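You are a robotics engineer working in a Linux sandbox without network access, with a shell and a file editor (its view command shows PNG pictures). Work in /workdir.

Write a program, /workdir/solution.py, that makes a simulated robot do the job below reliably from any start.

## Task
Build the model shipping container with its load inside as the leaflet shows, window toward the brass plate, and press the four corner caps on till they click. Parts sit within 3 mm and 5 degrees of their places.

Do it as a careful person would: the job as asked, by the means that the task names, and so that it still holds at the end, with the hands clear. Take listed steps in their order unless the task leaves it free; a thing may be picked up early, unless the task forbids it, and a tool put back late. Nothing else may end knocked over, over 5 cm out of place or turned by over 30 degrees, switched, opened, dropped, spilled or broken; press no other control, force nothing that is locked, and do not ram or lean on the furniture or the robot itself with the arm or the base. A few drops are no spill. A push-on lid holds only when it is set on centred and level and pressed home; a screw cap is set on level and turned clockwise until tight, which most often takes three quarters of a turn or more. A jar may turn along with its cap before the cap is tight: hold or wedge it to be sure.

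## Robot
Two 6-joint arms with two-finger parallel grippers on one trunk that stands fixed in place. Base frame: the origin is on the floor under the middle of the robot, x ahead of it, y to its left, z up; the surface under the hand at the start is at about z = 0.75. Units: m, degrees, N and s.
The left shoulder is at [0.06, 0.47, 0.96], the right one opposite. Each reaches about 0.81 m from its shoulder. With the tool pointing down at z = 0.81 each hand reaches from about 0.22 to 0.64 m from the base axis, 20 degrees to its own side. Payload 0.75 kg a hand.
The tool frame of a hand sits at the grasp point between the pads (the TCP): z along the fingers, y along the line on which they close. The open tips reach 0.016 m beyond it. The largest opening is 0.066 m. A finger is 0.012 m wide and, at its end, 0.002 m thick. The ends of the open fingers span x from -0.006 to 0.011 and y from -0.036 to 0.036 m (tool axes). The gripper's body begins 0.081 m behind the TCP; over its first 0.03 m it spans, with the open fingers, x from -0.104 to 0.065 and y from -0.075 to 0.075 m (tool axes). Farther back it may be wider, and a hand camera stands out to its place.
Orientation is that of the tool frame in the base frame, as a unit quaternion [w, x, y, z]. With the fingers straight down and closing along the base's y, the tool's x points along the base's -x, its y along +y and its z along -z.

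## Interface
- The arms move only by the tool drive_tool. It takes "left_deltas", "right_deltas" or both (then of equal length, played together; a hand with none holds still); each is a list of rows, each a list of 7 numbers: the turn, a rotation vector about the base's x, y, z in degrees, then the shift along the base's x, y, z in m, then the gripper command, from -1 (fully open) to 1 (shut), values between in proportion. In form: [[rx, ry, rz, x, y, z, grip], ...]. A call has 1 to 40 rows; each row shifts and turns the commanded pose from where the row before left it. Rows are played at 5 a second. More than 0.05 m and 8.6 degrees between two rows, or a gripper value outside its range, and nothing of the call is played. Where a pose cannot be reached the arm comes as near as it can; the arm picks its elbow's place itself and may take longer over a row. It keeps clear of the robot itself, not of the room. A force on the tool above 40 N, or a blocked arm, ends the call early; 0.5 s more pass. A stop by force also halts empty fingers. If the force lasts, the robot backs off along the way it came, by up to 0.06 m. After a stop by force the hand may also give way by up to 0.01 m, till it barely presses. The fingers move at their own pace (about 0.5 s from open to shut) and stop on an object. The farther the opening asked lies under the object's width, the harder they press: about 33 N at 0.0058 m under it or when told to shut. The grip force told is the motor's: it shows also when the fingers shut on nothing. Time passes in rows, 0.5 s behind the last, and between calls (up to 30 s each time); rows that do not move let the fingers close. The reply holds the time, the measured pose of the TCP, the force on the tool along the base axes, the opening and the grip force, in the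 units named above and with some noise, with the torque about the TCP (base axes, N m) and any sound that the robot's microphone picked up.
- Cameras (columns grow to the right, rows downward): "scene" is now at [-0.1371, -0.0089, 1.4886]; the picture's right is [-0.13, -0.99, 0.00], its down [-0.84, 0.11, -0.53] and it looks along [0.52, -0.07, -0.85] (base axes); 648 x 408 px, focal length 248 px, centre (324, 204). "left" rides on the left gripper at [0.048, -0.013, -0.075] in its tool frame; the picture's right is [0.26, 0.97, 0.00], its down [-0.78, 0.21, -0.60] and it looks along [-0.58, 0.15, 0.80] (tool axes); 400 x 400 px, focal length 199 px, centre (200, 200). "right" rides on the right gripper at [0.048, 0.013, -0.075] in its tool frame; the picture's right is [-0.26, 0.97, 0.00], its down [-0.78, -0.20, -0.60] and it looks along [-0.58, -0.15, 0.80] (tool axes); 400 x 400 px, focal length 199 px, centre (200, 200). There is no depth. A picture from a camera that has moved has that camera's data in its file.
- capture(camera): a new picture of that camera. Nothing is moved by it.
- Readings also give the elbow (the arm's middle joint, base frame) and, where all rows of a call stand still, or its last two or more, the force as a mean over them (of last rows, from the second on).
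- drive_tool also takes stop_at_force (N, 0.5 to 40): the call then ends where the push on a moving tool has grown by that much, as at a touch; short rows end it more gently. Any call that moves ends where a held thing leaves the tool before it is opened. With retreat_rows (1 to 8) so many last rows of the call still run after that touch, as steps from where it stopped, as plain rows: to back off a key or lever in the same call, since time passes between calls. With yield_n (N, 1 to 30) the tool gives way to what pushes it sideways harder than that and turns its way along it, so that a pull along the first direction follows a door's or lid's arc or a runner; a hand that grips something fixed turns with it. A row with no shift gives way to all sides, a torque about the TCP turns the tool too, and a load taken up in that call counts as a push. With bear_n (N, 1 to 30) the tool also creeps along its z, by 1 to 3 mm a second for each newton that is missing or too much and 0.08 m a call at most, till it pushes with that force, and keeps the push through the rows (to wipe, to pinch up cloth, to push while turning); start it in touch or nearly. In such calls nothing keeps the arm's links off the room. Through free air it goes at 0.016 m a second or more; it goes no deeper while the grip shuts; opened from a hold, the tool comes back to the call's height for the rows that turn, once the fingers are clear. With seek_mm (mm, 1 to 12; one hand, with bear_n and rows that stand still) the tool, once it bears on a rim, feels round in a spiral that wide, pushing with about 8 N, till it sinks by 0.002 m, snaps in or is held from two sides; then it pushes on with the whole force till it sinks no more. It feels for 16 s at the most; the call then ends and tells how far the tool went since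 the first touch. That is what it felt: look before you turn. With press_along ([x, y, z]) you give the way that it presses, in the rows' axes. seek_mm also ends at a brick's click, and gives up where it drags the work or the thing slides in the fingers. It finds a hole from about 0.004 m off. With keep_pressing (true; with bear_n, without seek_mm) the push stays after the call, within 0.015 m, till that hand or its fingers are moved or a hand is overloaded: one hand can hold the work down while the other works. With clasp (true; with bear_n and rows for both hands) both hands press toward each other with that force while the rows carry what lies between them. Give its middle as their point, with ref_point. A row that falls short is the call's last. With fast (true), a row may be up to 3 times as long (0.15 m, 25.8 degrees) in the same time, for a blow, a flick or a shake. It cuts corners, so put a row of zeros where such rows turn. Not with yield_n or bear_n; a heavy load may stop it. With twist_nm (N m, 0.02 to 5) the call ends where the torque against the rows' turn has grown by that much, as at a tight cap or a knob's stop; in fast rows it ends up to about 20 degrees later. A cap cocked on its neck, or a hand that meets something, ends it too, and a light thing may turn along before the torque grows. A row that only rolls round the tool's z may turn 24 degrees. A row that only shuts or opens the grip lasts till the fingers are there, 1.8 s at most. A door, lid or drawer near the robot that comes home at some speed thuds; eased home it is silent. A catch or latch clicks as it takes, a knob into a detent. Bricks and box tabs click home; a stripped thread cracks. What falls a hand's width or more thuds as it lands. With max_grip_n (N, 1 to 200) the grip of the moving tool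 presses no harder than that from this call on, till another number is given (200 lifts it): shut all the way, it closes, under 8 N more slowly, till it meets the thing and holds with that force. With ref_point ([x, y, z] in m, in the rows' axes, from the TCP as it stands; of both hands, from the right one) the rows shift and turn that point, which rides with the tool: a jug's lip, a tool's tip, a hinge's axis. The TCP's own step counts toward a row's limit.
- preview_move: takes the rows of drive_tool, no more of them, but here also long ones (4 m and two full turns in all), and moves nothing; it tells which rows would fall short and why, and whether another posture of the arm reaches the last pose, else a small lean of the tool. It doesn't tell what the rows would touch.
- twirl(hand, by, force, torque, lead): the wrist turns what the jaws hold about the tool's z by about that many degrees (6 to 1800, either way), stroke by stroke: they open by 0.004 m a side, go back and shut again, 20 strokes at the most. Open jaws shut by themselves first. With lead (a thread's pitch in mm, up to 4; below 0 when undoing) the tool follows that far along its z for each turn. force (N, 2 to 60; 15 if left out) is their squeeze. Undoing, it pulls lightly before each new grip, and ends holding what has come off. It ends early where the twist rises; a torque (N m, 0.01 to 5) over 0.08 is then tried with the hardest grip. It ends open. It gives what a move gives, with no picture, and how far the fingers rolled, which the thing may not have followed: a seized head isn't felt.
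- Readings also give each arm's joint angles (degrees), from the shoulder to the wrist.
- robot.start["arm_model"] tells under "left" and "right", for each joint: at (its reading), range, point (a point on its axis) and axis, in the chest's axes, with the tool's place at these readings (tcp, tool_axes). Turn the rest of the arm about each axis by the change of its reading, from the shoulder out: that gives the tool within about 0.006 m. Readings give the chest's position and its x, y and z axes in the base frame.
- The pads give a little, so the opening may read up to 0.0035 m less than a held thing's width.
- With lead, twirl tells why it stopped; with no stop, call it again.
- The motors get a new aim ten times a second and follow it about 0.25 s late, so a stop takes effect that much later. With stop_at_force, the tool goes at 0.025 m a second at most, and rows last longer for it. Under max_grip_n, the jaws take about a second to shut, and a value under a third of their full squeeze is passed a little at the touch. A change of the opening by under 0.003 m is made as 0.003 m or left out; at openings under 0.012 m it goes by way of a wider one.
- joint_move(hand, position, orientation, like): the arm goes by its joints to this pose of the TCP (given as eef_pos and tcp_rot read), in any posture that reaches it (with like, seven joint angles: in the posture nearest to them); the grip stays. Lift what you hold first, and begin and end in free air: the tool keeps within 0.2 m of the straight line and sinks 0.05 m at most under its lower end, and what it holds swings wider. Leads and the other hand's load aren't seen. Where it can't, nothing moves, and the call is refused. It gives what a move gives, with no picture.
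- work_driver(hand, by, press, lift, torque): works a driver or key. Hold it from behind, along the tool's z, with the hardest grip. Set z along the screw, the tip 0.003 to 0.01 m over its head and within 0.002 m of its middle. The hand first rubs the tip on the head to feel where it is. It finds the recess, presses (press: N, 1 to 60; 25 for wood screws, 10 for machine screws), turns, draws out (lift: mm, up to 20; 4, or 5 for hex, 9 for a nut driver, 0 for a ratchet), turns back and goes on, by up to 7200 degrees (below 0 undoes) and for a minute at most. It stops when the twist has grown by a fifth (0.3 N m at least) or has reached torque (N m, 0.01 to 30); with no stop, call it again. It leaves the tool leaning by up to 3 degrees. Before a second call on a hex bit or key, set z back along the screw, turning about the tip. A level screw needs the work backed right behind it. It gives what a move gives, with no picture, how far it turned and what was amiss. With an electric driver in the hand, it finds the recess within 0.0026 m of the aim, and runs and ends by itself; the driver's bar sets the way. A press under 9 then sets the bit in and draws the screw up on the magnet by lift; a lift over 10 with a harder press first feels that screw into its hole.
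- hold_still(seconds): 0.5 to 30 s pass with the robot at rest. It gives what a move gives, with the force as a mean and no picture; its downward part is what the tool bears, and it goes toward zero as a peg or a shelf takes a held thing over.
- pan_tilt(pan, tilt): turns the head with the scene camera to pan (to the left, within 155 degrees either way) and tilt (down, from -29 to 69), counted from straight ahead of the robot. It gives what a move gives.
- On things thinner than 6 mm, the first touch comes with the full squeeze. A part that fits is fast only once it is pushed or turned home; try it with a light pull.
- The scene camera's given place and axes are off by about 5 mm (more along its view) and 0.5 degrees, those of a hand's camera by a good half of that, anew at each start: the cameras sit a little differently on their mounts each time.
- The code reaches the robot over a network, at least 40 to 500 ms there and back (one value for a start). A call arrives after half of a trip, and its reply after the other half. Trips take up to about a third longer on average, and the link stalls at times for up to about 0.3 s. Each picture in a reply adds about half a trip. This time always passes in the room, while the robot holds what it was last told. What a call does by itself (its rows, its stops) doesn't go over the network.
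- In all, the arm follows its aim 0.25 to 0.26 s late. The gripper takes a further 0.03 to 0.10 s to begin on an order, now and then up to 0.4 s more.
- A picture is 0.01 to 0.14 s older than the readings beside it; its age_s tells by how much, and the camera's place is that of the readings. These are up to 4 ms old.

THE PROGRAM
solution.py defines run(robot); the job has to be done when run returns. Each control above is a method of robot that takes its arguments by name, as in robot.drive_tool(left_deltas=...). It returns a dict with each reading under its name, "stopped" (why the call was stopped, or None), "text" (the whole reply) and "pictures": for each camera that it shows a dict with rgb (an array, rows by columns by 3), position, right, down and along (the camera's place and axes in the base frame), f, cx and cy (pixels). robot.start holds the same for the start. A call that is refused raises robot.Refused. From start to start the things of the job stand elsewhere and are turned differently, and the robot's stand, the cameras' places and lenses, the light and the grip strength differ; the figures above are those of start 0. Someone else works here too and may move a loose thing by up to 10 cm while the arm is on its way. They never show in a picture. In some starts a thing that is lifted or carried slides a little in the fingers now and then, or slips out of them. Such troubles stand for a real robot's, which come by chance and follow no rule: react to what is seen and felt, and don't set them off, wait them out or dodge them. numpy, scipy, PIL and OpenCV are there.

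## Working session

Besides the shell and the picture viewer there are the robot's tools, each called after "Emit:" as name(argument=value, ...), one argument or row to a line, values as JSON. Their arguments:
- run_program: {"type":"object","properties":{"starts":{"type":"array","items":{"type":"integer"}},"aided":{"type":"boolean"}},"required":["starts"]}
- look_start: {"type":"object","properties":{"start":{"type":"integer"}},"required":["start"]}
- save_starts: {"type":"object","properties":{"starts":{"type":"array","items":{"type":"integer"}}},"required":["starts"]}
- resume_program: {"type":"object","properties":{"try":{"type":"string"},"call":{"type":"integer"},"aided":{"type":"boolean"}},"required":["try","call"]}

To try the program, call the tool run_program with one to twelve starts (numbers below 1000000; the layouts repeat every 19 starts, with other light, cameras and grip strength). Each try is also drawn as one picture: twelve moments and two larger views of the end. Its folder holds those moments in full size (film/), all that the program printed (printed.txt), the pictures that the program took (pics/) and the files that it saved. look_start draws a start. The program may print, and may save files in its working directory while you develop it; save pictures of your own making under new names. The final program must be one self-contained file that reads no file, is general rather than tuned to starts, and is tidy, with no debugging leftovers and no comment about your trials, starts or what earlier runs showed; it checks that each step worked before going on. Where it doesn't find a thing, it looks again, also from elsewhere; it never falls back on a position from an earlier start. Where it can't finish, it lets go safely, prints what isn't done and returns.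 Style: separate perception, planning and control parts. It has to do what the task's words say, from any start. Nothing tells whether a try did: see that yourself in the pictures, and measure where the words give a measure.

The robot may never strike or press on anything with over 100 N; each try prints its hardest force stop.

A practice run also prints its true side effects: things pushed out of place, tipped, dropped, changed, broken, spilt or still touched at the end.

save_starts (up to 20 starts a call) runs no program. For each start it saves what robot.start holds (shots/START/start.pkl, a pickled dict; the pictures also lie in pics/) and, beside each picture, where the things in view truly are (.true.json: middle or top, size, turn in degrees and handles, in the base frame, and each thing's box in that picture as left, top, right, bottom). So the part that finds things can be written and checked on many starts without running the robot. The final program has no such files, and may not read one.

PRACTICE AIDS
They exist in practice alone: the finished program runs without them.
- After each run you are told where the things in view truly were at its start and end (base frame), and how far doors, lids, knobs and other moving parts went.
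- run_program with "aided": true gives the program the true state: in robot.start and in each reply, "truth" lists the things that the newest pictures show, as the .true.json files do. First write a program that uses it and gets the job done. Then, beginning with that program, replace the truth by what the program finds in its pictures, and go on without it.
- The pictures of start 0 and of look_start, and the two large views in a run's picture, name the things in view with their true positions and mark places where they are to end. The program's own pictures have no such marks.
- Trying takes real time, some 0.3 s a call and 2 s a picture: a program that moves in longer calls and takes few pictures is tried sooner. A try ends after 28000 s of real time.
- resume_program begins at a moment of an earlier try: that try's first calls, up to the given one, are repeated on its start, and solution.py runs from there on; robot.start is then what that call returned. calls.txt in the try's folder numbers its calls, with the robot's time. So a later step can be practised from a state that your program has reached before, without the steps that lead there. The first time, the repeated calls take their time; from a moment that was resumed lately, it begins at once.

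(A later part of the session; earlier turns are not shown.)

```bash
cd /workdir && cat src/00*.py src/10*.py src/20*.py
```

```text
"""Builds the model shipping container of the leaflet with two arms.

The file has five parts: geometry (poses, the kit, the arms), perception (pictures, a filter that
calibrates the arms and follows every part, the search for parts), planning (free space, grasps,
paths, where to slide the plinth), control (moves, grips, insertions) and the job itself.
Lengths are in metres and angles in radians unless a name says otherwise.
"""
import contextlib
import functools
import itertools

import cv2
import numpy as np
from scipy.linalg import block_diag
from scipy.optimize import linear_sum_assignment
from scipy.spatial import ConvexHull, cKDTree
from scipy.spatial.transform import Rotation

MM = 1e-3
DEG = np.pi / 180
X, Y, Z = np.eye(3)


class Trouble(Exception):
    """A step did not work out."""


class Moved(Trouble):
    """The model is not where it was."""


def note(*items):
    pass


# ======================================================================================
# Geometry: poses
# ======================================================================================

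def norm(v, axis=None):
    return np.linalg.norm(v, axis=axis)


def unit(v):
    return np.asarray(v, float) / max(norm(v), 1e-12)


def rot(vector):
    return cv2.Rodrigues(np.asarray(vector, float))[0]


def rot_vector(matrix):
    return Rotation.from_matrix(matrix[:3, :3]).as_rotvec()


def pose(position=(0, 0, 0), matrix=None):
    result = np.eye(4)
    result[:3, 3] = position
    if matrix is not None:
        result[:3, :3] = matrix
    return result


def turn(vector):
    return pose(matrix=rot(vector))


def flat_pose(x, y, z, yaw):
    return pose((x, y, z), rot(Z * yaw))


def shifted(frame, shift):
    """The frame moved by a shift given in the base frame."""
    return pose(frame[:3, 3] + shift, frame[:3, :3])


def inverse(frame):
    return pose(-frame[:3, :3].T @ frame[:3, 3], frame[:3, :3].T)


def apply(frame, points):
    return points @ frame[:3, :3].T + frame[:3, 3]


def yaw_of(frame):
    return np.arctan2(frame[1, 0], frame[0, 0])


def tilt_of(frame):
    return np.arccos(np.clip(frame[2, 2], -1, 1))


def nudge(frame, twist):
    """The frame after a small turn and shift along its own axes."""
    return frame @ pose(twist[3:], rot(twist[:3]))


def twist_between(first, second):
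    step = inverse(first) @ second
    return np.r_[rot_vector(step), step[:3, 3]]


def blend(first, second, share):
    return nudge(first, twist_between(first, second) * share)


def adjoint(frame):
    """Maps a twist along the frame's own axes to one in the base frame."""
    x, y, z = frame[:3, 3]
    result = np.zeros((6, 6))
    result[:3, :3] = result[3:, 3:] = frame[:3, :3]
    result[3:, :3] = np.array([[0, -z, y], [z, 0, -x], [-y, x, 0]]) @ frame[:3, :3]
    return result


def turn_onto(source, target):
    """The shortest rotation that takes one direction to another."""
    axis = np.cross(source, target)
    return rot(unit(axis) * np.arctan2(norm(axis), np.dot(source, target)))


def levelled(frame):
    """The rotation nearest to the frame's in which one of its axes stands upright."""
    upward = frame[:3, np.abs(frame[2, :3]).argmax()]
    return (turn_onto(upward * np.sign(upward[2]), Z) @ frame[:3, :3]).round(9)


# ======================================================================================
# Geometry: shapes
# ======================================================================================

def block(half_x, half_y, low, high, x=0, y=0):
    """A box in millimetres."""
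    return x - half_x, x + half_x, y - half_y, y + half_y, low, high, 1


def hollow(*measures):
    """A box that is cut out of what came before."""
    return block(*measures)[:6] + (0,)


class Shape:
    """A solid of boxes and upright cylinders, with points along the edges that a camera sees.

    Each row of `marks` holds a point, its edge's direction and the normals of the two faces there.
    """

    STEP = 1.5 * MM
    PIECE = 40 * MM

    def __init__(self, blocks=(), cylinders=(), holes=()):
        self.cylinders = np.array(cylinders, float).reshape(-1, 5) * MM
        self.boxes, chains = np.zeros((0, 2, 3)), []
        if len(blocks):
            grid, cells = self._cells(np.array(blocks, float))
            self.boxes = self._boxes(grid, cells) * MM
            chains = [self._line(*crease) for crease in self._creases(grid, cells)]
        for x, y, radius, low, high in self.cylinders:
            chains += [self._ring(x, y, radius, low, -Z), self._ring(x, y, radius, high, Z)]
        for x, y, radius, z in np.array(holes, float).reshape(-1, 4) * MM:
            chains.append(self._ring(x, y, radius, z, Z if z > 0 else -Z))
        self.marks = np.vstack(chains)
        self.order = np.concatenate([np.arange(len(chain)) - len(chain) // 2 for chain in chains])
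        pieces, first = [], 0
        for chain in chains:
            count = 4 if np.ptp(chain[:, 1], axis=0).any() else int(np.ceil(len(chain) * self.STEP / self.PIECE))
            pieces.append(first + np.arange(len(chain)) * count // len(chain))
            first += count
        self.pieces = np.concatenate(pieces)
        self.low, self.high = self.marks[:, 0].min(0), self.marks[:, 0].max(0)
        self.middle, self.radius = (self.low + self.high) / 2, norm(self.high - self.low) / 2
        self.corners = np.array(list(itertools.product(*zip(self.low, self.high))))

    @staticmethod
    def _cells(blocks):
        grid = [np.unique(blocks[:, 2 * a:2 * a + 2].round(5)) for a in range(3)]
        cells = np.zeros([len(g) + 1 for g in grid], int)
        for row in blocks:
            spans = [np.searchsorted(grid[a], row[2 * a:2 * a + 2].round(5)) + 1 for a in range(3)]
            cells[tuple(slice(*span) for span in spans)] = row[6]
        return grid, cells

    @staticmethod
    def _boxes(grid, cells):
        left, boxes = cells > 0, []
        for low in np.argwhere(left):
            if left[tuple(low)]:
                high = low + 1
                for axis in (2, 1, 0):
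                    step = np.eye(3, dtype=int)[axis]
                    while left[tuple(map(slice, low, high + step))].all():
                        high = high + step
                left[tuple(map(slice, low, high))] = False
                boxes.append([[grid[a][end[a] - 1] for a in range(3)] for end in (low, high)])
        return np.array(boxes)

    @staticmethod
    def _creases(grid, cells):
        """The ends of each outer edge, and the normals of its two faces."""
        for a, b, c in ((0, 1, 2), (1, 2, 0), (2, 0, 1)):
            view = cells.transpose(b, c, a)
            outward = [(np.eye(3)[b] * u, np.eye(3)[c] * v) for u in (1, -1) for v in (1, -1)]
            for i, j in np.ndindex(len(grid[b]), len(grid[c])):
                around = view[i:i + 2, j:j + 2].reshape(4, -1)
                steps = np.diff((around.sum(0) == 1).astype(int))
                for start, end in zip(np.flatnonzero(steps > 0), np.flatnonzero(steps < 0)):
                    ends = np.zeros((2, 3))
                    ends[:, a], ends[:, b], ends[:, c] = grid[a][[start, end]], grid[b][i], grid[c][j]
                    yield (*(ends * MM), *outward[around[:, start + 1].argmax()])

    def _line(self, start, end, first, second):
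        count = max(1, int(norm(end - start) / self.STEP))
        marks = np.tile([start, unit(end - start), first, second], (count, 1, 1))
        marks[:, 0] += (np.arange(count)[:, None] + 0.5) / count * (end - start)
        return marks

    def _ring(self, x, y, radius, z, face):
        angles = np.linspace(0, 2 * np.pi, max(12, int(2 * np.pi * radius / self.STEP)), endpoint=False)
        out = np.c_[np.cos(angles), np.sin(angles), 0 * angles]
        return np.stack([(x, y, z) + radius * out, np.cross(Z, out), out, 0 * out + face], 1)

    def _flank(self, cylinder, angle, spread=0.0):
        x, y, radius, low, high = cylinder
        foot = (x, y, 0) + radius * rot(Z * angle)[:, 0]
        return self._line(foot + Z * low, foot + Z * high, *[rot(Z * (angle + d))[:, 0] for d in (-spread, spread)])

    def edges(self, eye, stride):
        """Every so many marks and their piece numbers, with the cylinders' outlines as the eye sees them."""
        keep = self.order % stride == 0
        marks, pieces = [self.marks[keep]], [self.pieces[keep]]
        for cylinder in self.cylinders:
            dx, dy = eye[:2] - cylinder[:2]
            if np.hypot(dx, dy) > 1.2 * cylinder[2]:
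                for sign in (-1, 1):
                    angle = np.arctan2(dy, dx) + sign * np.arccos(cylinder[2] / np.hypot(dx, dy))
                    marks.append(self._flank(cylinder, angle)[stride // 2::stride])
                    pieces.append(np.full(len(marks[-1]), self.pieces[-1] + len(marks)))
        return np.vstack(marks), np.concatenate(pieces)

    def sketch(self, count):
        """About so many marks for any view, and which of them show only as part of the outline."""
        flanks = [self._flank(cylinder, angle, 18 * DEG)
                  for cylinder in self.cylinders for angle in np.arange(10) * 36 * DEG]
        marks = np.vstack([self.marks] + flanks)
        chosen = np.unique((np.arange(count) + 0.5) * len(marks) // count).astype(int)
        return marks[chosen], chosen >= len(self.marks)

    def filling(self, count, depth):
        """So many points spread through the solid, at least that deep in it."""
        spread = (np.arange(1, 200 * count)[:, None] * [0.8191725, 0.6710436, 0.5497005]) % 1
        points = self.low + spread * (self.high - self.low)
        return points[self.distance(points) < -depth][:count]

    def hides(self, eye, points, margin=0.0):
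        """Whether the solid, grown by the margin, lies between the eye and each point."""
        rays = points - eye
        rays[np.abs(rays) < 1e-12] = 1e-12
        least = 0.05 * MM / norm(rays, 1)[:, None]
        hidden = np.zeros(len(points), bool)
        if len(self.boxes):
            enter, leave = 0.0, 1.0
            for a in range(3):
                first = (self.boxes[:, 0, a] - margin - eye[a]) / rays[:, a:a + 1]
                second = (self.boxes[:, 1, a] + margin - eye[a]) / rays[:, a:a + 1]
                enter = np.maximum(enter, np.minimum(first, second))
                leave = np.minimum(leave, np.maximum(first, second))
            hidden |= (leave - enter > least).any(1)
        for x, y, radius, low, high in self.cylinders:
            start = eye[:2] - (x, y)
            a, b = (rays[:, :2] ** 2).sum(1), rays[:, :2] @ start
            root = np.sqrt(np.maximum(b * b - a * (start @ start - (radius + margin - 0.02 * MM) ** 2), 0))
            first, second = (low - margin - eye[2]) / rays[:, 2], (high + margin - eye[2]) / rays[:, 2]
            enter = np.maximum(np.maximum((-b - root) / a, np.minimum(first, second)), 0)
            leave = np.minimum(np.minimum((-b + root) / a, np.maximum(first, second)), 1)
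            hidden |= leave - enter > least[:, 0]
        return hidden

    def distance(self, points):
        """How far each point is from the solid; below zero inside."""
        result = np.full(len(points), np.inf)
        if len(self.boxes):
            out = np.maximum(self.boxes[:, 0] - points[:, None], points[:, None] - self.boxes[:, 1])
            result = (norm(np.maximum(out, 0), 2) + np.minimum(out.max(2), 0)).min(1)
        for x, y, radius, low, high in self.cylinders:
            side = np.hypot(points[:, 0] - x, points[:, 1] - y) - radius
            end = np.maximum(low - points[:, 2], points[:, 2] - high)
            inside = np.minimum(np.maximum(side, end), 0)
            result = np.minimum(result, np.hypot(np.maximum(side, 0), np.maximum(end, 0)) + inside)
        return result


# ======================================================================================
# Geometry: the kit. Each origin is the middle of the thing's underside.
# ======================================================================================

TABLE = 0.75
RACK_FLOOR = TABLE + 4 * MM
RODS = [(x, y) for x in (-113, 113) for y in (-43, 43)]
ROD_TOP = 122 * MM


class Kind:
    """One sort of thing: how many there are, their colour and shape, and how they are gripped.

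    folds: in how many turns about its axis it looks alike (0 if it is round).
    cue: a colour and a height on the axis where that shows.
    tipped: by how many degrees it may lie tipped over. reversible: whether both ends are alike.
    grip: the height on the axis where the pads take it, and its width there, in millimetres.
    solid: a simpler shape to keep clear of. squeeze: the most force that the fingers may use, in newtons.
    """

    def __init__(self, name, count, colour, folds, shape, grip=(0, 0), cue=None, tipped=(), reversible=False,
                 solid=None, squeeze=200):
        self.name, self.count, self.colour, self.folds, self.shape = name, count, colour, folds, shape
        self.height, self.solid, self.reversible, self.squeeze = shape.high[2], solid or shape, reversible, squeeze
        self.grip_height, self.width = np.array(grip) * MM
        self.cue = cue or (colour, self.height / 2)
        self.sketches = {count: shape.sketch(count) for count in (60, 200)}
        self.filling, self.bulk = shape.filling(24, 1 * MM), self.solid.filling(24, 1 * MM)
        self.stances = [self.resting(rot(Y * angle * DEG)) for angle in (0, *tipped)]
        ends = [np.eye(4), pose(Z * self.height, rot(Y * np.pi))][:1 + reversible]
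        self.turns = np.array([end @ turn(Z * 2 * np.pi * share / (folds or 24))
                               for end in ends for share in range(folds or 24)])

    def resting(self, matrix):
        """The pose with that rotation in which the thing rests on the origin, its middle above it."""
        middle, lowest = matrix @ self.shape.middle, (self.shape.marks[:, 0] @ matrix[2]).min()
        return pose((-middle[0], -middle[1], -lowest if matrix[2, 2] < 1 else 0), matrix)


def panel(name, colour, half_length, frame=None):
    plate = block(half_length, 1.9, 0, 84)
    shape = Shape([plate, hollow(half_length - frame, 1.9, frame, 84 - frame)] if frame else [plate])
    kind = Kind(name, 1, colour, 2, shape, grip=(72, 3.8), cue=(colour, 80 * MM if frame else 50 * MM),
                solid=Shape([plate]), squeeze=22 if frame else 200)
    kind.rack = Shape([block(0.8 * half_length, 2.7, 8, 20, 0, y) for y in (-5.3, 5.3)])
    return kind


PLINTH = Kind("plinth", 1, "plinth", 2, Shape(
    [block(134.6, 65.5, 0.5, 12.7), block(121.9, 51.9, 12.7, 22.7)]
    + [hollow(25.8, 25.8, 17.7, 22.7, x, 0) for x in (-64, 0, 64)]
    + [block(2.85, 2.85, 22.7, 107.4, x, y) for x, y in RODS],
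    [(x, y, 2.8, 107.4, 121.5) for x, y in RODS]), cue=("plinth", 18 * MM))
ROD = Kind("rod", 4, "plinth", 4, Shape([block(2.85, 2.85, 22.7, 107.4)]), grip=(44, 5.7))
BOARD = Kind("board", 2, "wood", 2, Shape([block(150, 130, 0, 12)]))
PALLET = Kind("pallet", 3, "wood", 4, Shape([block(24.9, 24.9, 0, 16), hollow(18.85, 18.85, 11, 16)]),
              grip=(13.5, 49.8), tipped=(90, 180))
BIN = Kind("bin", 2, "green", 4, Shape(
    [block(18, 18, 0, 4.5), block(21.8, 21.8, 4.5, 33), hollow(18.85, 18.85, 29, 33)]),
    grip=(23, 43.6), tipped=(90, 180), squeeze=14)
MARBLE = Kind("marble block", 1, "white", 4, Shape([block(17.8, 17.8, 0, 46)]), grip=(33, 35.6), tipped=(90,),
              reversible=True)
DRUM = Kind("drum", 1, "red", 0, Shape(cylinders=[(0, 0, 17.6, 0, 48)]), grip=(33, 35.2), tipped=(90,),
            reversible=True)
POST = Kind("post", 4, "blue", 4, Shape(
    [block(8.85, 8.85, 0, 85), hollow(3.4, 3.4, 0, 85)]
    + [hollow(2.6, 2.25, 0, 85, 0, y) for y in (-6.75, 6.75)]
    + [hollow(2.25, 2.6, 0, 85, x, 0) for x in (-6.75, 6.75)]),
    grip=(70, 17.7), tipped=(90,), reversible=True, solid=Shape([block(8.85, 8.85, 0, 85)]))
SHORT_WALL, LONG_WALL = panel("short wall", "blue", 37.4), panel("long wall", "blue", 107.4)
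DOOR, WINDOW = panel("door", "ivory", 37.4), panel("window", "sky", 107.4, frame=9)
ROOF = Kind("roof", 1, "blue", 2, Shape(
    [block(122, 52, 0, 4), block(30, 10, 4, 22)], holes=[(x, y, 3.4, 4) for x, y in RODS]),
    grip=(14, 20), cue=("yellow", 14 * MM))
CAP = Kind("cap", 4, "orange", 0, Shape(cylinders=[(0, 0, 8.35, 0, 13.5)]), grip=(8.7, 16.7), tipped=(90,))
WALLS = (SHORT_WALL, LONG_WALL, DOOR, WINDOW)
PARTS = (ROOF, LONG_WALL, WINDOW, SHORT_WALL, BIN, DRUM, POST, DOOR, MARBLE, CAP, PALLET)
```

```bash
cd /workdir && cat src/30*.py src/40*.py src/50*.py
```

```text
# ======================================================================================
# Geometry: the arms
# ======================================================================================

SIDES = {"left": 1, "right": -1}
UPPER_ARM, FOREARM, WRIST_TO_TOOL = np.array([0.06, 0, 0.3]), 0.3, 0.2
JOINT_RANGE = np.array([[-60, -60, 30, -150, 15, -170], [100, 67, 165, 150, 122, 170]]) * DEG
CAMERA_MOUNT = {"left": pose((0.0482, -0.0127, -0.0744), rot(np.array([-31.15, -23.95, 72.45]) * DEG)),
                "right": pose((0.0482, 0.0127, -0.0744), rot(np.array([-25.69, -33.38, 100.81]) * DEG))}
WIDEST = 66 * MM
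PADS = np.array([3, 0, 10]) * MM
# Sections through a finger along the tool's z: height, span in x and thickness, in millimetres.
FINGER = np.array([(16, -2, 8.5, 2), (-10, -8, 14, 8), (-44, -15, 23, 17), (-56, -17, 31, 20), (-72, -18, 28, 20)])


def about(axis, angles):
    """Rotation matrices about one of the three axes."""
    result = np.zeros(np.shape(angles) + (3, 3))
    b, c = (axis + 1) % 3, (axis + 2) % 3
    result[..., axis, axis] = 1
    result[..., b, b] = result[..., c, c] = np.cos(angles)
    result[..., c, b] = np.sin(angles)
    result[..., b, c] = -np.sin(angles)
    return result


class Chain:
    """The links of one arm, from the shoulder to the tool."""

    def __init__(self, side):
        self.side = side
        self.shoulder = np.array([0.06, 0.47 * side, 0.96])

    def forward(self, joints):
        """The tool's pose, and a point on each joint's axis with that axis."""
        upper = about(2, -self.side * joints[0]) @ about(1, joints[1])
        fore = upper @ about(1, joints[2] - np.pi / 2)
        bend = fore @ about(0, -self.side * joints[3]) @ about(1, joints[4])
        hand = bend @ about(0, -self.side * joints[5]) @ about(1, np.pi / 2)
        elbow = self.shoulder + upper @ UPPER_ARM
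        wrist = elbow + FOREARM * fore[:, 0]
        points = np.array([self.shoulder, self.shoulder, elbow, wrist, wrist, wrist])
        axes = np.array([-self.side * Z, upper[:, 1], upper[:, 1], -self.side * fore[:, 0], bend[:, 1],
                         -self.side * bend[:, 0]])
        return pose(wrist + WRIST_TO_TOOL * hand[:, 2], hand), points, axes

    def tool(self, joints):
        return self.forward(joints)[0]

    def jacobian(self, joints):
        """How each joint turns the tool and shifts the TCP, along the base's axes."""
        tool, points, axes = self.forward(joints)
        return np.c_[axes, np.cross(axes, tool[:3, 3] - points)].T

    def fit(self, joints, tool):
        """The joint angles that agree best with two rounded readings: of the joints and of the tool's pose."""
        first, weights = self.tool(joints), np.array([1, 1, 1, 17, 17, 17])
        error = np.r_[rot_vector(tool @ inverse(first)), (tool - first)[:3, 3]] * weights
        rows = self.jacobian(joints) * weights[:, None]
        return joints + np.linalg.solve(rows.T @ rows + np.eye(6), rows.T @ error)

    def solve(self, tools):
        """The joint angles for one or many tool poses, with the elbow up; a straight arm if too far."""
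        wrist = tools[..., :3, 3] - WRIST_TO_TOOL * tools[..., :3, 2] - self.shoulder
        reach, upper, offset = norm(wrist, -1), norm(UPPER_ARM), np.arctan2(UPPER_ARM[2], UPPER_ARM[0])
        azimuth = np.arctan2(wrist[..., 1], wrist[..., 0])
        lift = np.arccos(np.clip((upper ** 2 + reach ** 2 - FOREARM ** 2) / (2 * upper * reach), -1, 1))
        fold = np.arccos(np.clip((reach ** 2 - upper ** 2 - FOREARM ** 2) / (2 * upper * FOREARM), -1, 1))
        shoulder, elbow = offset - np.arcsin(wrist[..., 2] / reach) - lift, fold + np.pi / 2 - offset
        fore = about(2, azimuth) @ about(1, shoulder + elbow - np.pi / 2)
        rest = np.swapaxes(fore, -1, -2) @ tools[..., :3, :3] @ about(1, -np.pi / 2)
        return np.stack([-self.side * azimuth, shoulder, elbow,
                         -self.side * np.arctan2(rest[..., 1, 0], -rest[..., 2, 0]),
                         np.arccos(np.clip(rest[..., 0, 0], -1, 1)),
                         -self.side * np.arctan2(rest[..., 0, 1], rest[..., 0, 2])], -1)


def finger_corners(opening):
    """The corners of each of the two fingers, in the tool's frame."""
    corners = np.array([(x, y, z) for z, *span, thickness in FINGER for x in span for y in (0, thickness)]) * MM
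    return [(corners + Y * opening / 2) * (1, sign, 1) for sign in (1, -1)]


@functools.lru_cache(maxsize=None)
def gripper_shape(opening):
    """The gripper as the other arm meets and sees it, at an opening in whole millimetres."""
    fingers = [block(half, thickness / 2, low, high, x, sign * (opening + thickness) / 2) for sign in (-1, 1)
               for half, x, thickness, low, high in ((7, 3, 5, 3, 16), (11, 3, 8, -10, 3), (15, 4, 13, -27, -10))]
    body = [block(22, opening / 2 + 19, -70, -27, 5), block(20, 75, -105, -70, 2), block(86, 28, -130, -70, -18)]
    return Shape(fingers + body, [(0, 0, 42, -240, -105)])


FOREARM_SHAPE = Shape(cylinders=[(0, 0, 38, 0, 330)])


# ======================================================================================
# Perception: one Kalman filter over the arms' errors, the cameras' mounts and all things
# ======================================================================================

def spread(tilt, yaw, across, up):
    """Standard deviations for the six entries of a twist, from degrees and millimetres."""
    return np.array([tilt * DEG, tilt * DEG, yaw * DEG, across * MM, across * MM, up * MM])


class Frame:
    """A pose relative to a parent frame (None is the base), with its six entries in the filter."""

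    def __init__(self, parent, local):
        self.parent, self.local, self.slot = parent, local, None

    @property
    def pose(self):
        return self.local if self.parent is None else self.parent.pose @ self.local

    def jacobian(self, size):
        """How the filter's entries move this frame, as a twist in the base frame."""
        result = np.zeros((6, size)) if self.parent is None else self.parent.jacobian(size)
        result[:, self.slot] += adjoint(self.pose)
        return result

    def state(self):
        return self.local

    def correct(self, start, change):
        self.local = nudge(start, change)


class Thing(Frame):
    """A thing that is measured. worth: how well the pictures bore it out when it was found.

    sure: whether it is known well enough to reach for. width: how far apart the fingers are that hold it.
    """

    def __init__(self, kind, local):
        super().__init__(None, local)
        self.kind, self.shape, self.solid = kind, kind.shape, kind.solid
        self.worth, self.sure, self.width = 0.0, False, kind.width

    @property
    def middle(self):
        return apply(self.pose, self.shape.middle)


class Fixture:
    """Something in the way that is not measured."""

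    def __init__(self, shape, place):
        self.shape, self.solid, self.pose = shape, shape, place


class Linkage:
    """Where an arm's links put the tool, given the readings and the errors of its joints and base."""

    def __init__(self, chain):
        self.chain, self.joints, self.errors, self.slot = chain, np.zeros(6), np.zeros(9), None

    @property
    def pose(self):
        return self.pose_at(self.joints)

    def pose_at(self, joints):
        return shifted(self.chain.tool(joints + self.errors[:6]), self.errors[6:])

    def joints_for(self, tools):
        tools = np.array(tools)
        tools[..., :3, 3] -= self.errors[6:]
        return self.chain.solve(tools) - self.errors[:6]

    def jacobian(self, size):
        _, points, axes = self.chain.forward(self.joints + self.errors[:6])
        result = np.zeros((6, size))
        result[:, self.slot] = np.c_[np.c_[axes, np.cross(points + self.errors[6:], axes)].T, np.eye(6)[:, 3:]]
        return result

    def state(self):
        return self.errors

    def correct(self, start, change):
        self.errors = start + change


class Hand(Frame):
    """The true tool frame: the linkage's, but for a small error that changes with the posture."""

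    WOBBLE = spread(0.1, 0.1, 0.3, 0.3)

    def __init__(self, name):
        super().__init__(Linkage(Chain(SIDES[name])), np.eye(4))
        self.name, self.opening = name, WIDEST
        self.camera = Frame(self, CAMERA_MOUNT[name])

    def pose_at(self, joints):
        return self.parent.pose_at(joints) @ self.local

    def joints_for(self, tools):
        return self.parent.joints_for(tools @ inverse(self.local))

    def limbs(self):
        elbow, wrist = self.parent.chain.forward(self.parent.joints + self.parent.errors[:6])[1][2:4]
        return [Fixture(gripper_shape(round(self.opening / MM)), self.pose),
                Fixture(FOREARM_SHAPE, pose(wrist, turn_onto(Z, elbow - wrist)))]


class Belief:
    """What is known of the robot and the things, and how well."""

    def __init__(self):
        self.cov, self.members, self.things, self.fixtures = np.zeros((0, 0)), [], [], []
        self.table_sides = np.array([[-1.0, 0, 0.25]])
        self.hands = {name: Hand(name) for name in SIDES}
        for hand in self.hands.values():
            self.enter(hand.parent, np.r_[np.array([1.5, 1.2, 1.2, 2.2, 2.2, 2.2]) * DEG, [1.2 * MM] * 3])
            self.enter(hand, hand.WOBBLE)
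            self.enter(hand.camera, spread(0.35, 0.35, 2.5, 3))

    def enter(self, member, sigmas):
        size = len(self.cov)
        member.slot = slice(size, size + len(sigmas))
        self.cov = np.pad(self.cov, (0, len(sigmas)))
        self.members.append(member)
        self.reset(member, sigmas)
        return member

    def add(self, kind, place, sigmas):
        self.things.append(self.enter(Thing(kind, place), sigmas))
        return self.things[-1]

    def remove(self, thing):
        self.things.remove(thing)
        self.members.remove(thing)
        self.cov = np.delete(np.delete(self.cov, thing.slot, 0), thing.slot, 1)
        for member in self.members:
            if member.slot.start > thing.slot.start:
                member.slot = slice(member.slot.start - 6, member.slot.stop - 6)

    def save(self):
        return self.cov.copy(), list(self.things), [(member, member.state()) for member in self.members]

    def restore(self, saved):
        """Takes back the measurements made and the things added since the state was saved."""
        self.cov, self.things, self.members = saved[0].copy(), list(saved[1]), [member for member, _ in saved[2]]
        for member, state in saved[2]:
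            member.correct(state, np.zeros(member.slot.stop - member.slot.start))

    def all(self, kind):
        return [thing for thing in self.things if thing.kind is kind]

    def other(self, hand):
        return next(other for other in self.hands.values() if other is not hand)

    def held(self, hand):
        return next((thing for thing in self.things if thing.parent is hand), None)

    def bodies(self, hand=None):
        """All things and fixtures, and the arm that this hand may meet."""
        return self.things + self.fixtures + (self.other(hand).limbs() if hand else [])

    def table_room(self, points):
        """How far inside the table's edge each point lies."""
        return -(points[:, :2] @ self.table_sides[:, :2].T + self.table_sides[:, 2]).max(1)

    def reset(self, member, sigmas):
        self.cov[member.slot] = self.cov[:, member.slot] = 0
        self.loosen(member, sigmas)

    def loosen(self, member, sigmas, axes=None):
        """Adds doubt along the member's own axes, or along those of a pose in the base frame."""
        root = np.diag(sigmas) if axes is None else adjoint(inverse(member.pose) @ axes) * sigmas
        self.cov[member.slot, member.slot] += root @ root.T

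    def put(self, thing, parent, place, sigmas):
        """Takes the thing to be at that place in the base frame, riding on the parent."""
        thing.parent, thing.local = parent, place if parent is None else inverse(parent.pose) @ place
        self.reset(thing, sigmas)

    def reframe(self, thing, step):
        """Turns the frame of a thing by one of the turns that leave it looking the same."""
        change = np.eye(len(self.cov))
        change[thing.slot, thing.slot] = adjoint(inverse(step))
        thing.local, self.cov = thing.local @ step, change @ self.cov @ change.T

    def read(self, hand, joints, opening):
        """Takes new readings of an arm; the farther it went, the less is known of its wobble."""
        kept = np.exp(-norm((joints - hand.parent.joints) * [5, 5, 4, 2, 2, 1.5]))
        hand.parent.joints, hand.opening = joints, opening
        hand.local = blend(np.eye(4), hand.local, kept)
        self.cov[hand.slot] *= kept
        self.cov[:, hand.slot] *= kept
        self.loosen(hand, hand.WOBBLE * np.sqrt(1 - kept ** 2))

    def relation(self, frame, other):
        """How the filter's entries move the frame against another, as a twist along its own axes."""
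        size = len(self.cov)
        return adjoint(inverse(frame.pose)) @ (frame.jacobian(size) - (other.jacobian(size) if other else 0))

    def doubt(self, frame, other):
        rows = self.relation(frame, other)
        return rows @ self.cov @ rows.T

    def update(self, camera, measure, rounds, hints=()):
        """An iterated update. measure(round) gives (thing, information, pull) against the camera.

        Hints are (thing, twist) pairs: where a search found things, for the first round to start from.
        """
        starts, change = [member.state() for member in self.members], np.zeros(len(self.cov))
        shrink = 0
        for step in range(-1 if hints else 0, rounds):
            firm = np.diag(spread(0.3, 0.3, 0.3, 0.3) ** -2)
            found = [(thing, firm, firm @ twist) for thing, twist in hints] if step < 0 else measure(step)
            if not found:
                break
            rows = np.vstack([self.relation(thing, camera) for thing, _, _ in found])
            information = block_diag(*[item[1] for item in found])
            pull = np.concatenate([item[2] for item in found]) + information @ rows @ change
            reach = self.cov @ rows.T
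            gain = reach @ np.linalg.inv(np.eye(len(rows)) + information @ rows @ reach)
            change, shrink = gain @ pull, gain @ information @ reach.T
            for member, start in zip(self.members, starts):
                member.correct(start, change[member.slot])
        self.cov = self.cov - shrink
        self.cov = (self.cov + self.cov.T) / 2

    def pin(self, thing, place, sigmas, against=None):
        """Takes it as measured that the thing is at that place, with these errors along the base's axes."""
        axes = block_diag(place[:3, :3], place[:3, :3])
        information = axes.T @ np.diag(sigmas ** -2.0) @ axes
        self.update(against, lambda step: [(thing, information, information @ twist_between(thing.pose, place))], 2)


# ======================================================================================
# Perception: pictures
# ======================================================================================

def convex_hides(corners, eye, points, margin):
    """Whether the hull of the corners, grown by the margin, lies between the eye and each point."""
    planes = ConvexHull(corners).equations
    height, slope = planes[:, :3] @ eye + planes[:, 3] - margin, (points - eye) @ planes[:, :3].T
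    crossing = -height / np.where(np.abs(slope) < 1e-12, 1e-12, slope)
    enter = np.where(slope < 0, crossing, 0).max(1)
    return np.where(slope >= 0, crossing, 1).min(1).clip(max=1) > np.maximum(enter, 0)


def shrunk(image, size):
    return cv2.erode(image, np.ones((size, size), np.uint8), borderValue=0)


class Picture:
    """One picture with the frame of its camera, its edges and its colours."""

    # For each colour: the middle and the spread of log(red/green), log(blue/green) and log(brightness),
    # all counted from those of the table top.
    COLOURS = {
        "table": ((0, 0.03, 0), (0.05, 0.08, 0.55)),
        "wood": ((0.19, -0.25, -0.2), (0.05, 0.1, 0.5)),
        "plinth": ((0.17, -0.05, -0.8), (0.15, 0.15, 0.45)),
        "green": ((-0.75, -0.4, -0.5), (0.3, 0.2, 0.8)),
        "red": ((1.15, 0, -0.2), (0.3, 0.18, 0.7)),
        "orange": ((0.7, -0.7, 0.05), (0.2, 0.35, 0.3)),
        "blue": ((-0.28, 0.55, -0.7), (0.25, 0.17, 0.8)),
        "sky": ((-0.16, 0.25, 0), (0.09, 0.07, 0.45)),
        "white": ((0.01, 0.11, 0.1), (0.04, 0.045, 0.35)),
        "ivory": ((0.09, 0.03, -0.1), (0.045, 0.06, 0.45)),
        "yellow": ((0.22, -1.2, -0.1), (0.12, 0.45, 0.8)),
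    }

    def __init__(self, data, camera, hand=None):
        self.rgb, self.camera, self.hand = np.asarray(data["rgb"], np.uint8), camera, hand
        self.focal, self.centre = data["f"], np.array([data["cx"], data["cy"]]) - 0.55
        self.size = np.array(self.rgb.shape[1::-1])
        self.fingers, self.cache, self.white, self.mount = [], {}, None, np.eye(4)
        self.pose, self.free = camera.pose, shrunk(np.ones(self.rgb.shape[:2], np.uint8), 7)
        if hand:
            self.joints, self.opening = hand.parent.joints, hand.opening
            self.mask_fingers()

    def mask_fingers(self):
        """Marks what the fingers hide, anew whenever the camera's mount is known better."""
        if self.hand and norm(self.mount[:3, 3] - self.camera.local[:3, 3]) > 0.5 * MM:
            self.mount, self.cache = self.camera.local, {}
            self.fingers = [apply(inverse(self.mount), corners) for corners in finger_corners(self.opening)]
            free = np.ones(self.rgb.shape[:2], np.uint8)
            for corners in self.fingers:
                cv2.fillConvexPoly(free, cv2.convexHull(np.int32(self.pixels(corners).clip(-9000, 9000))), 0)
            self.free = shrunk(free, 7)

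    def pixels(self, seen):
        """The pixels of points given in the camera's frame."""
        return self.focal * seen[..., :2] / np.maximum(seen[..., 2:], 2 * MM) + self.centre

    def project(self, points):
        return self.pixels(apply(inverse(self.pose), points))

    def covers(self, middles, radius):
        """Whether balls of that radius reach into the picture, near enough to be made out."""
        seen = apply(inverse(self.pose), middles)
        inside = (np.abs(seen[:, :2]) < seen[:, 2:] * self.size / 2 / self.focal + radius).all(1)
        return inside & (norm(seen, 1) < (0.45 + radius if self.hand else 2))

    def lookup(self, image, points):
        """An image's values at the pixels of these points of the base frame, and whether each is in view."""
        column, row = np.int32(self.project(points) + 0.5).clip(0, self.size - 1).T
        return image[row, column], self.free[row, column]

    def shows(self, points):
        return self.covers(points, 0) * self.lookup(self.free, points)[1].astype(float)

    def cached(self, key, make):
        """An image that is made once and kept in whole hundredths."""
        if key not in self.cache:
            self.cache[key] = np.int8(np.rint(100 * make()).clip(-127, 127))
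        return self.cache[key]

    @functools.lru_cache(maxsize=2)
    def smooth(self):
        return cv2.GaussianBlur(np.float32(self.rgb) / 255, (0, 0), 0.6)

    @functools.lru_cache(maxsize=2)
    def tints(self):
        logs = np.log(self.smooth() + 0.02)
        return np.dstack([logs[..., 0] - logs[..., 1], logs[..., 2] - logs[..., 1],
                          np.maximum(np.maximum(logs[..., 0], logs[..., 1]), logs[..., 2])])

    def table_tint(self):
        """The tint of the table top: the commonest pale colour where the table should be."""
        grid = np.mgrid[0.28:0.62:0.008, -0.45:0.45:0.008, TABLE:TABLE + 1].reshape(3, -1).T
        tints, seen = self.lookup(self.tints(), grid)
        tints = tints[(seen > 0) & (np.abs(tints[:, :2] + 0.08) < 0.25).all(1) & (tints[:, 2] > -1.3)]
        if len(tints) < 60:
            return None
        near = cKDTree(tints[:, :2]).query_ball_point(tints[::5, :2], 0.03)
        return np.median(tints[max(near, key=len)], 0)

    def colour(self, name):
        """How well each pixel fits the colour, from 0 to 100."""
        def make():
            middle, width = np.float32(self.COLOURS[name])
            away = ((self.tints() - np.float32(self.white + middle)) / width) ** 2 @ np.float32([1, 1, 1]) / 3
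            return 1 / (1 + away * away * away)
        return self.cached(name, make)

    def ridges(self, blur):
        """Thin edges as doubled directions, so that both senses of an edge add up, blurred by so many pixels."""
        def thin():
            image = np.sqrt(self.smooth())
            dx, dy = cv2.Sobel(image, -1, 1, 0) / 8, cv2.Sobel(image, -1, 0, 1) / 8
            field = np.dstack([(dy * dy - dx * dx).sum(2), -2 * (dx * dy).sum(2)])
            power = norm(field, 2) + 1e-9
            crest = power / cv2.dilate(power, np.ones((3, 3), np.uint8))
            return field * (crest * self.free / (power + 0.02 ** 2))[..., None]

        def blurred():
            return cv2.GaussianBlur(np.float32(self.cached("thin", thin)), (0, 0), blur) * (0.5 + blur) / 100
        return self.cached(blur, blurred)

    def profiles(self, pixels, normals, reach):
        """The contrast across edges, in half pixels out to the reach on either side."""
        steps = np.arange(-reach - 1, reach + 1.1, 0.5)
        across = pixels[:, None] + steps[:, None] * normals[:, None]
        colours = 0
        for along in (-1.5, 0, 1.5):
            spots = np.float32(across + along * normals[:, None, ::-1] * (1, -1))
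            colours = colours + cv2.remap(self.smooth(), spots, None, cv2.INTER_CUBIC) / 3
        return steps[1:-1], norm(colours[:, 2:] - colours[:, :-2], 2), colours.mean((1, 2))


class Trace:
    """The visible edge points of a thing in a picture, and how far from them the picture's edges lie."""

    def __init__(self, picture, thing, others):
        self.picture, self.thing = picture, thing
        place, shape = thing.pose, thing.shape
        eye = apply(inverse(place), picture.pose[:3, 3])
        pixel = max(norm(eye - shape.middle) - shape.radius / 2, 0.05) / picture.focal
        marks, pieces = shape.edges(eye, int(np.clip(round(4 * pixel / shape.STEP), 1, 8)))
        self.points, self.tangents, self.pieces = marks[:, 0], marks[:, 1], pieces
        self.locate()
        self.keep((self.seen[:, 2] > 0.02) & (self.length > 0.2)
                  & (np.abs(self.pixels - picture.size / 2) < picture.size / 2 - 6).all(1))
        self.keep(~shape.hides(eye, self.points))
        for corners in picture.fingers:
            margin = 0.3 * MM if thing.parent is picture.hand else 1.5 * MM
            self.keep(~convex_hides(corners, np.zeros(3), self.seen, margin))
        for other in others:
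            if other is not thing and len(self.points):
                back = inverse(other.pose) @ place
                there, points = apply(back, eye), apply(back, self.points)
                if self.passes(there - other.shape.middle, points - there, other.shape.radius):
                    self.keep(~other.solid.hides(there, points, -0.5 * MM))
        self.crowded = np.zeros(len(self.points))
        self.fit, self.pixel = 0.0, pixel

    @staticmethod
    def passes(start, rays, radius):
        share = (-(rays @ start) / (rays ** 2).sum(1)).clip(0, 1)
        return (norm(start + share[:, None] * rays, 1) < radius + 2 * MM).any()

    def keep(self, chosen):
        for name in ("points", "tangents", "pieces", "seen", "pixels", "normals", "length", "rows"):
            setattr(self, name, getattr(self, name)[chosen])

    def locate(self):
        """Projects the points, and works out how a twist of the thing moves them across their edges."""
        view = inverse(self.picture.pose) @ self.thing.pose
        self.seen = apply(view, self.points)
        depth = np.maximum(self.seen[:, 2:], 2 * MM)
        slopes, along = self.seen[:, :2] / depth, self.tangents @ view[:3, :3].T
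        along = along[:, :2] - slopes * along[:, 2:]
        self.length = norm(along, 1) + 1e-9
        self.pixels = self.picture.pixels(self.seen)
        self.normals = along[:, ::-1] * (-1, 1) / self.length[:, None]
        pull = np.c_[self.normals, -(self.normals * slopes).sum(1)] @ view[:3, :3] * self.picture.focal / depth
        self.rows = np.c_[np.cross(self.points, pull), pull]

    def match(self, reach):
        """The offset to the best edge within reach of each point, and how clear that edge is."""
        steps, contrast, level = self.picture.profiles(self.pixels, self.normals, reach)
        clear = contrast / (0.02 + 0.06 * level[:, None])
        peak = (contrast[:, 1:-1] >= contrast[:, :-2]) & (contrast[:, 1:-1] > contrast[:, 2:])
        merit = peak * np.minimum(clear[:, 1:-1], 2) * np.exp(-1.4 * (steps[1:-1] / reach) ** 2)
        best, each = merit.argmax(1) + 1, np.arange(len(merit))
        before, top, after = (contrast[each, best + shift] for shift in (-1, 0, 1))
        offsets = steps[best] + 0.25 * np.clip((after - before) / np.maximum(2 * top - before - after, 1e-9), -1, 1)
        return offsets, peak.any(1) * np.clip(1.5 * clear[each, best] - 0.5, 0, 1)

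    def measure(self, reach):
        """The information on the thing's twist, and the pull on it. Points of one piece share an error."""
        self.locate()
        self.offsets, self.clarity = self.match(reach)
        self.fit = np.mean(self.clarity * (np.abs(self.offsets) < 0.8 + 0.3 * MM / self.pixel))
        weights = self.clarity / (1 + (self.offsets / (0.3 * reach)) ** 2) ** 2 / 0.4 ** 2
        members = self.pieces == np.unique(self.pieces)[:, None]
        shared = 0.2 ** 2 + (0.12 * MM / self.pixel) ** 2 + 0.8 ** 2 * (members @ self.crowded) / members.sum(1)
        totals = (members * weights) @ np.c_[self.rows, self.offsets]
        both = self.rows.T @ (weights[:, None] * np.c_[self.rows, self.offsets])
        both -= totals[:, :6].T @ (totals / (members @ weights + 1 / shared)[:, None])
        return self.thing, both[:, :6], both[:, 6]


def mark_crowded(traces):
    """Marks points that have a parallel edge so near that the two blur together."""
    pixels, normals = (np.vstack([getattr(trace, name) for trace in traces]) for name in ("pixels", "normals"))
    first, second = cKDTree(pixels).query_pairs(4.0, output_type="ndarray").T
    gap = np.abs(((pixels[first] - pixels[second]) * normals[first]).sum(1))
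    near = (np.abs((normals[first] * normals[second]).sum(1)) > 0.95) & (gap > 0.5) & (gap < 2.8)
    crowded = np.zeros(len(pixels))
    crowded[first[near]] = crowded[second[near]] = 1
    for trace, part in zip(traces, np.split(crowded, np.cumsum([len(trace.points) for trace in traces]))):
        trace.crowded = part
```

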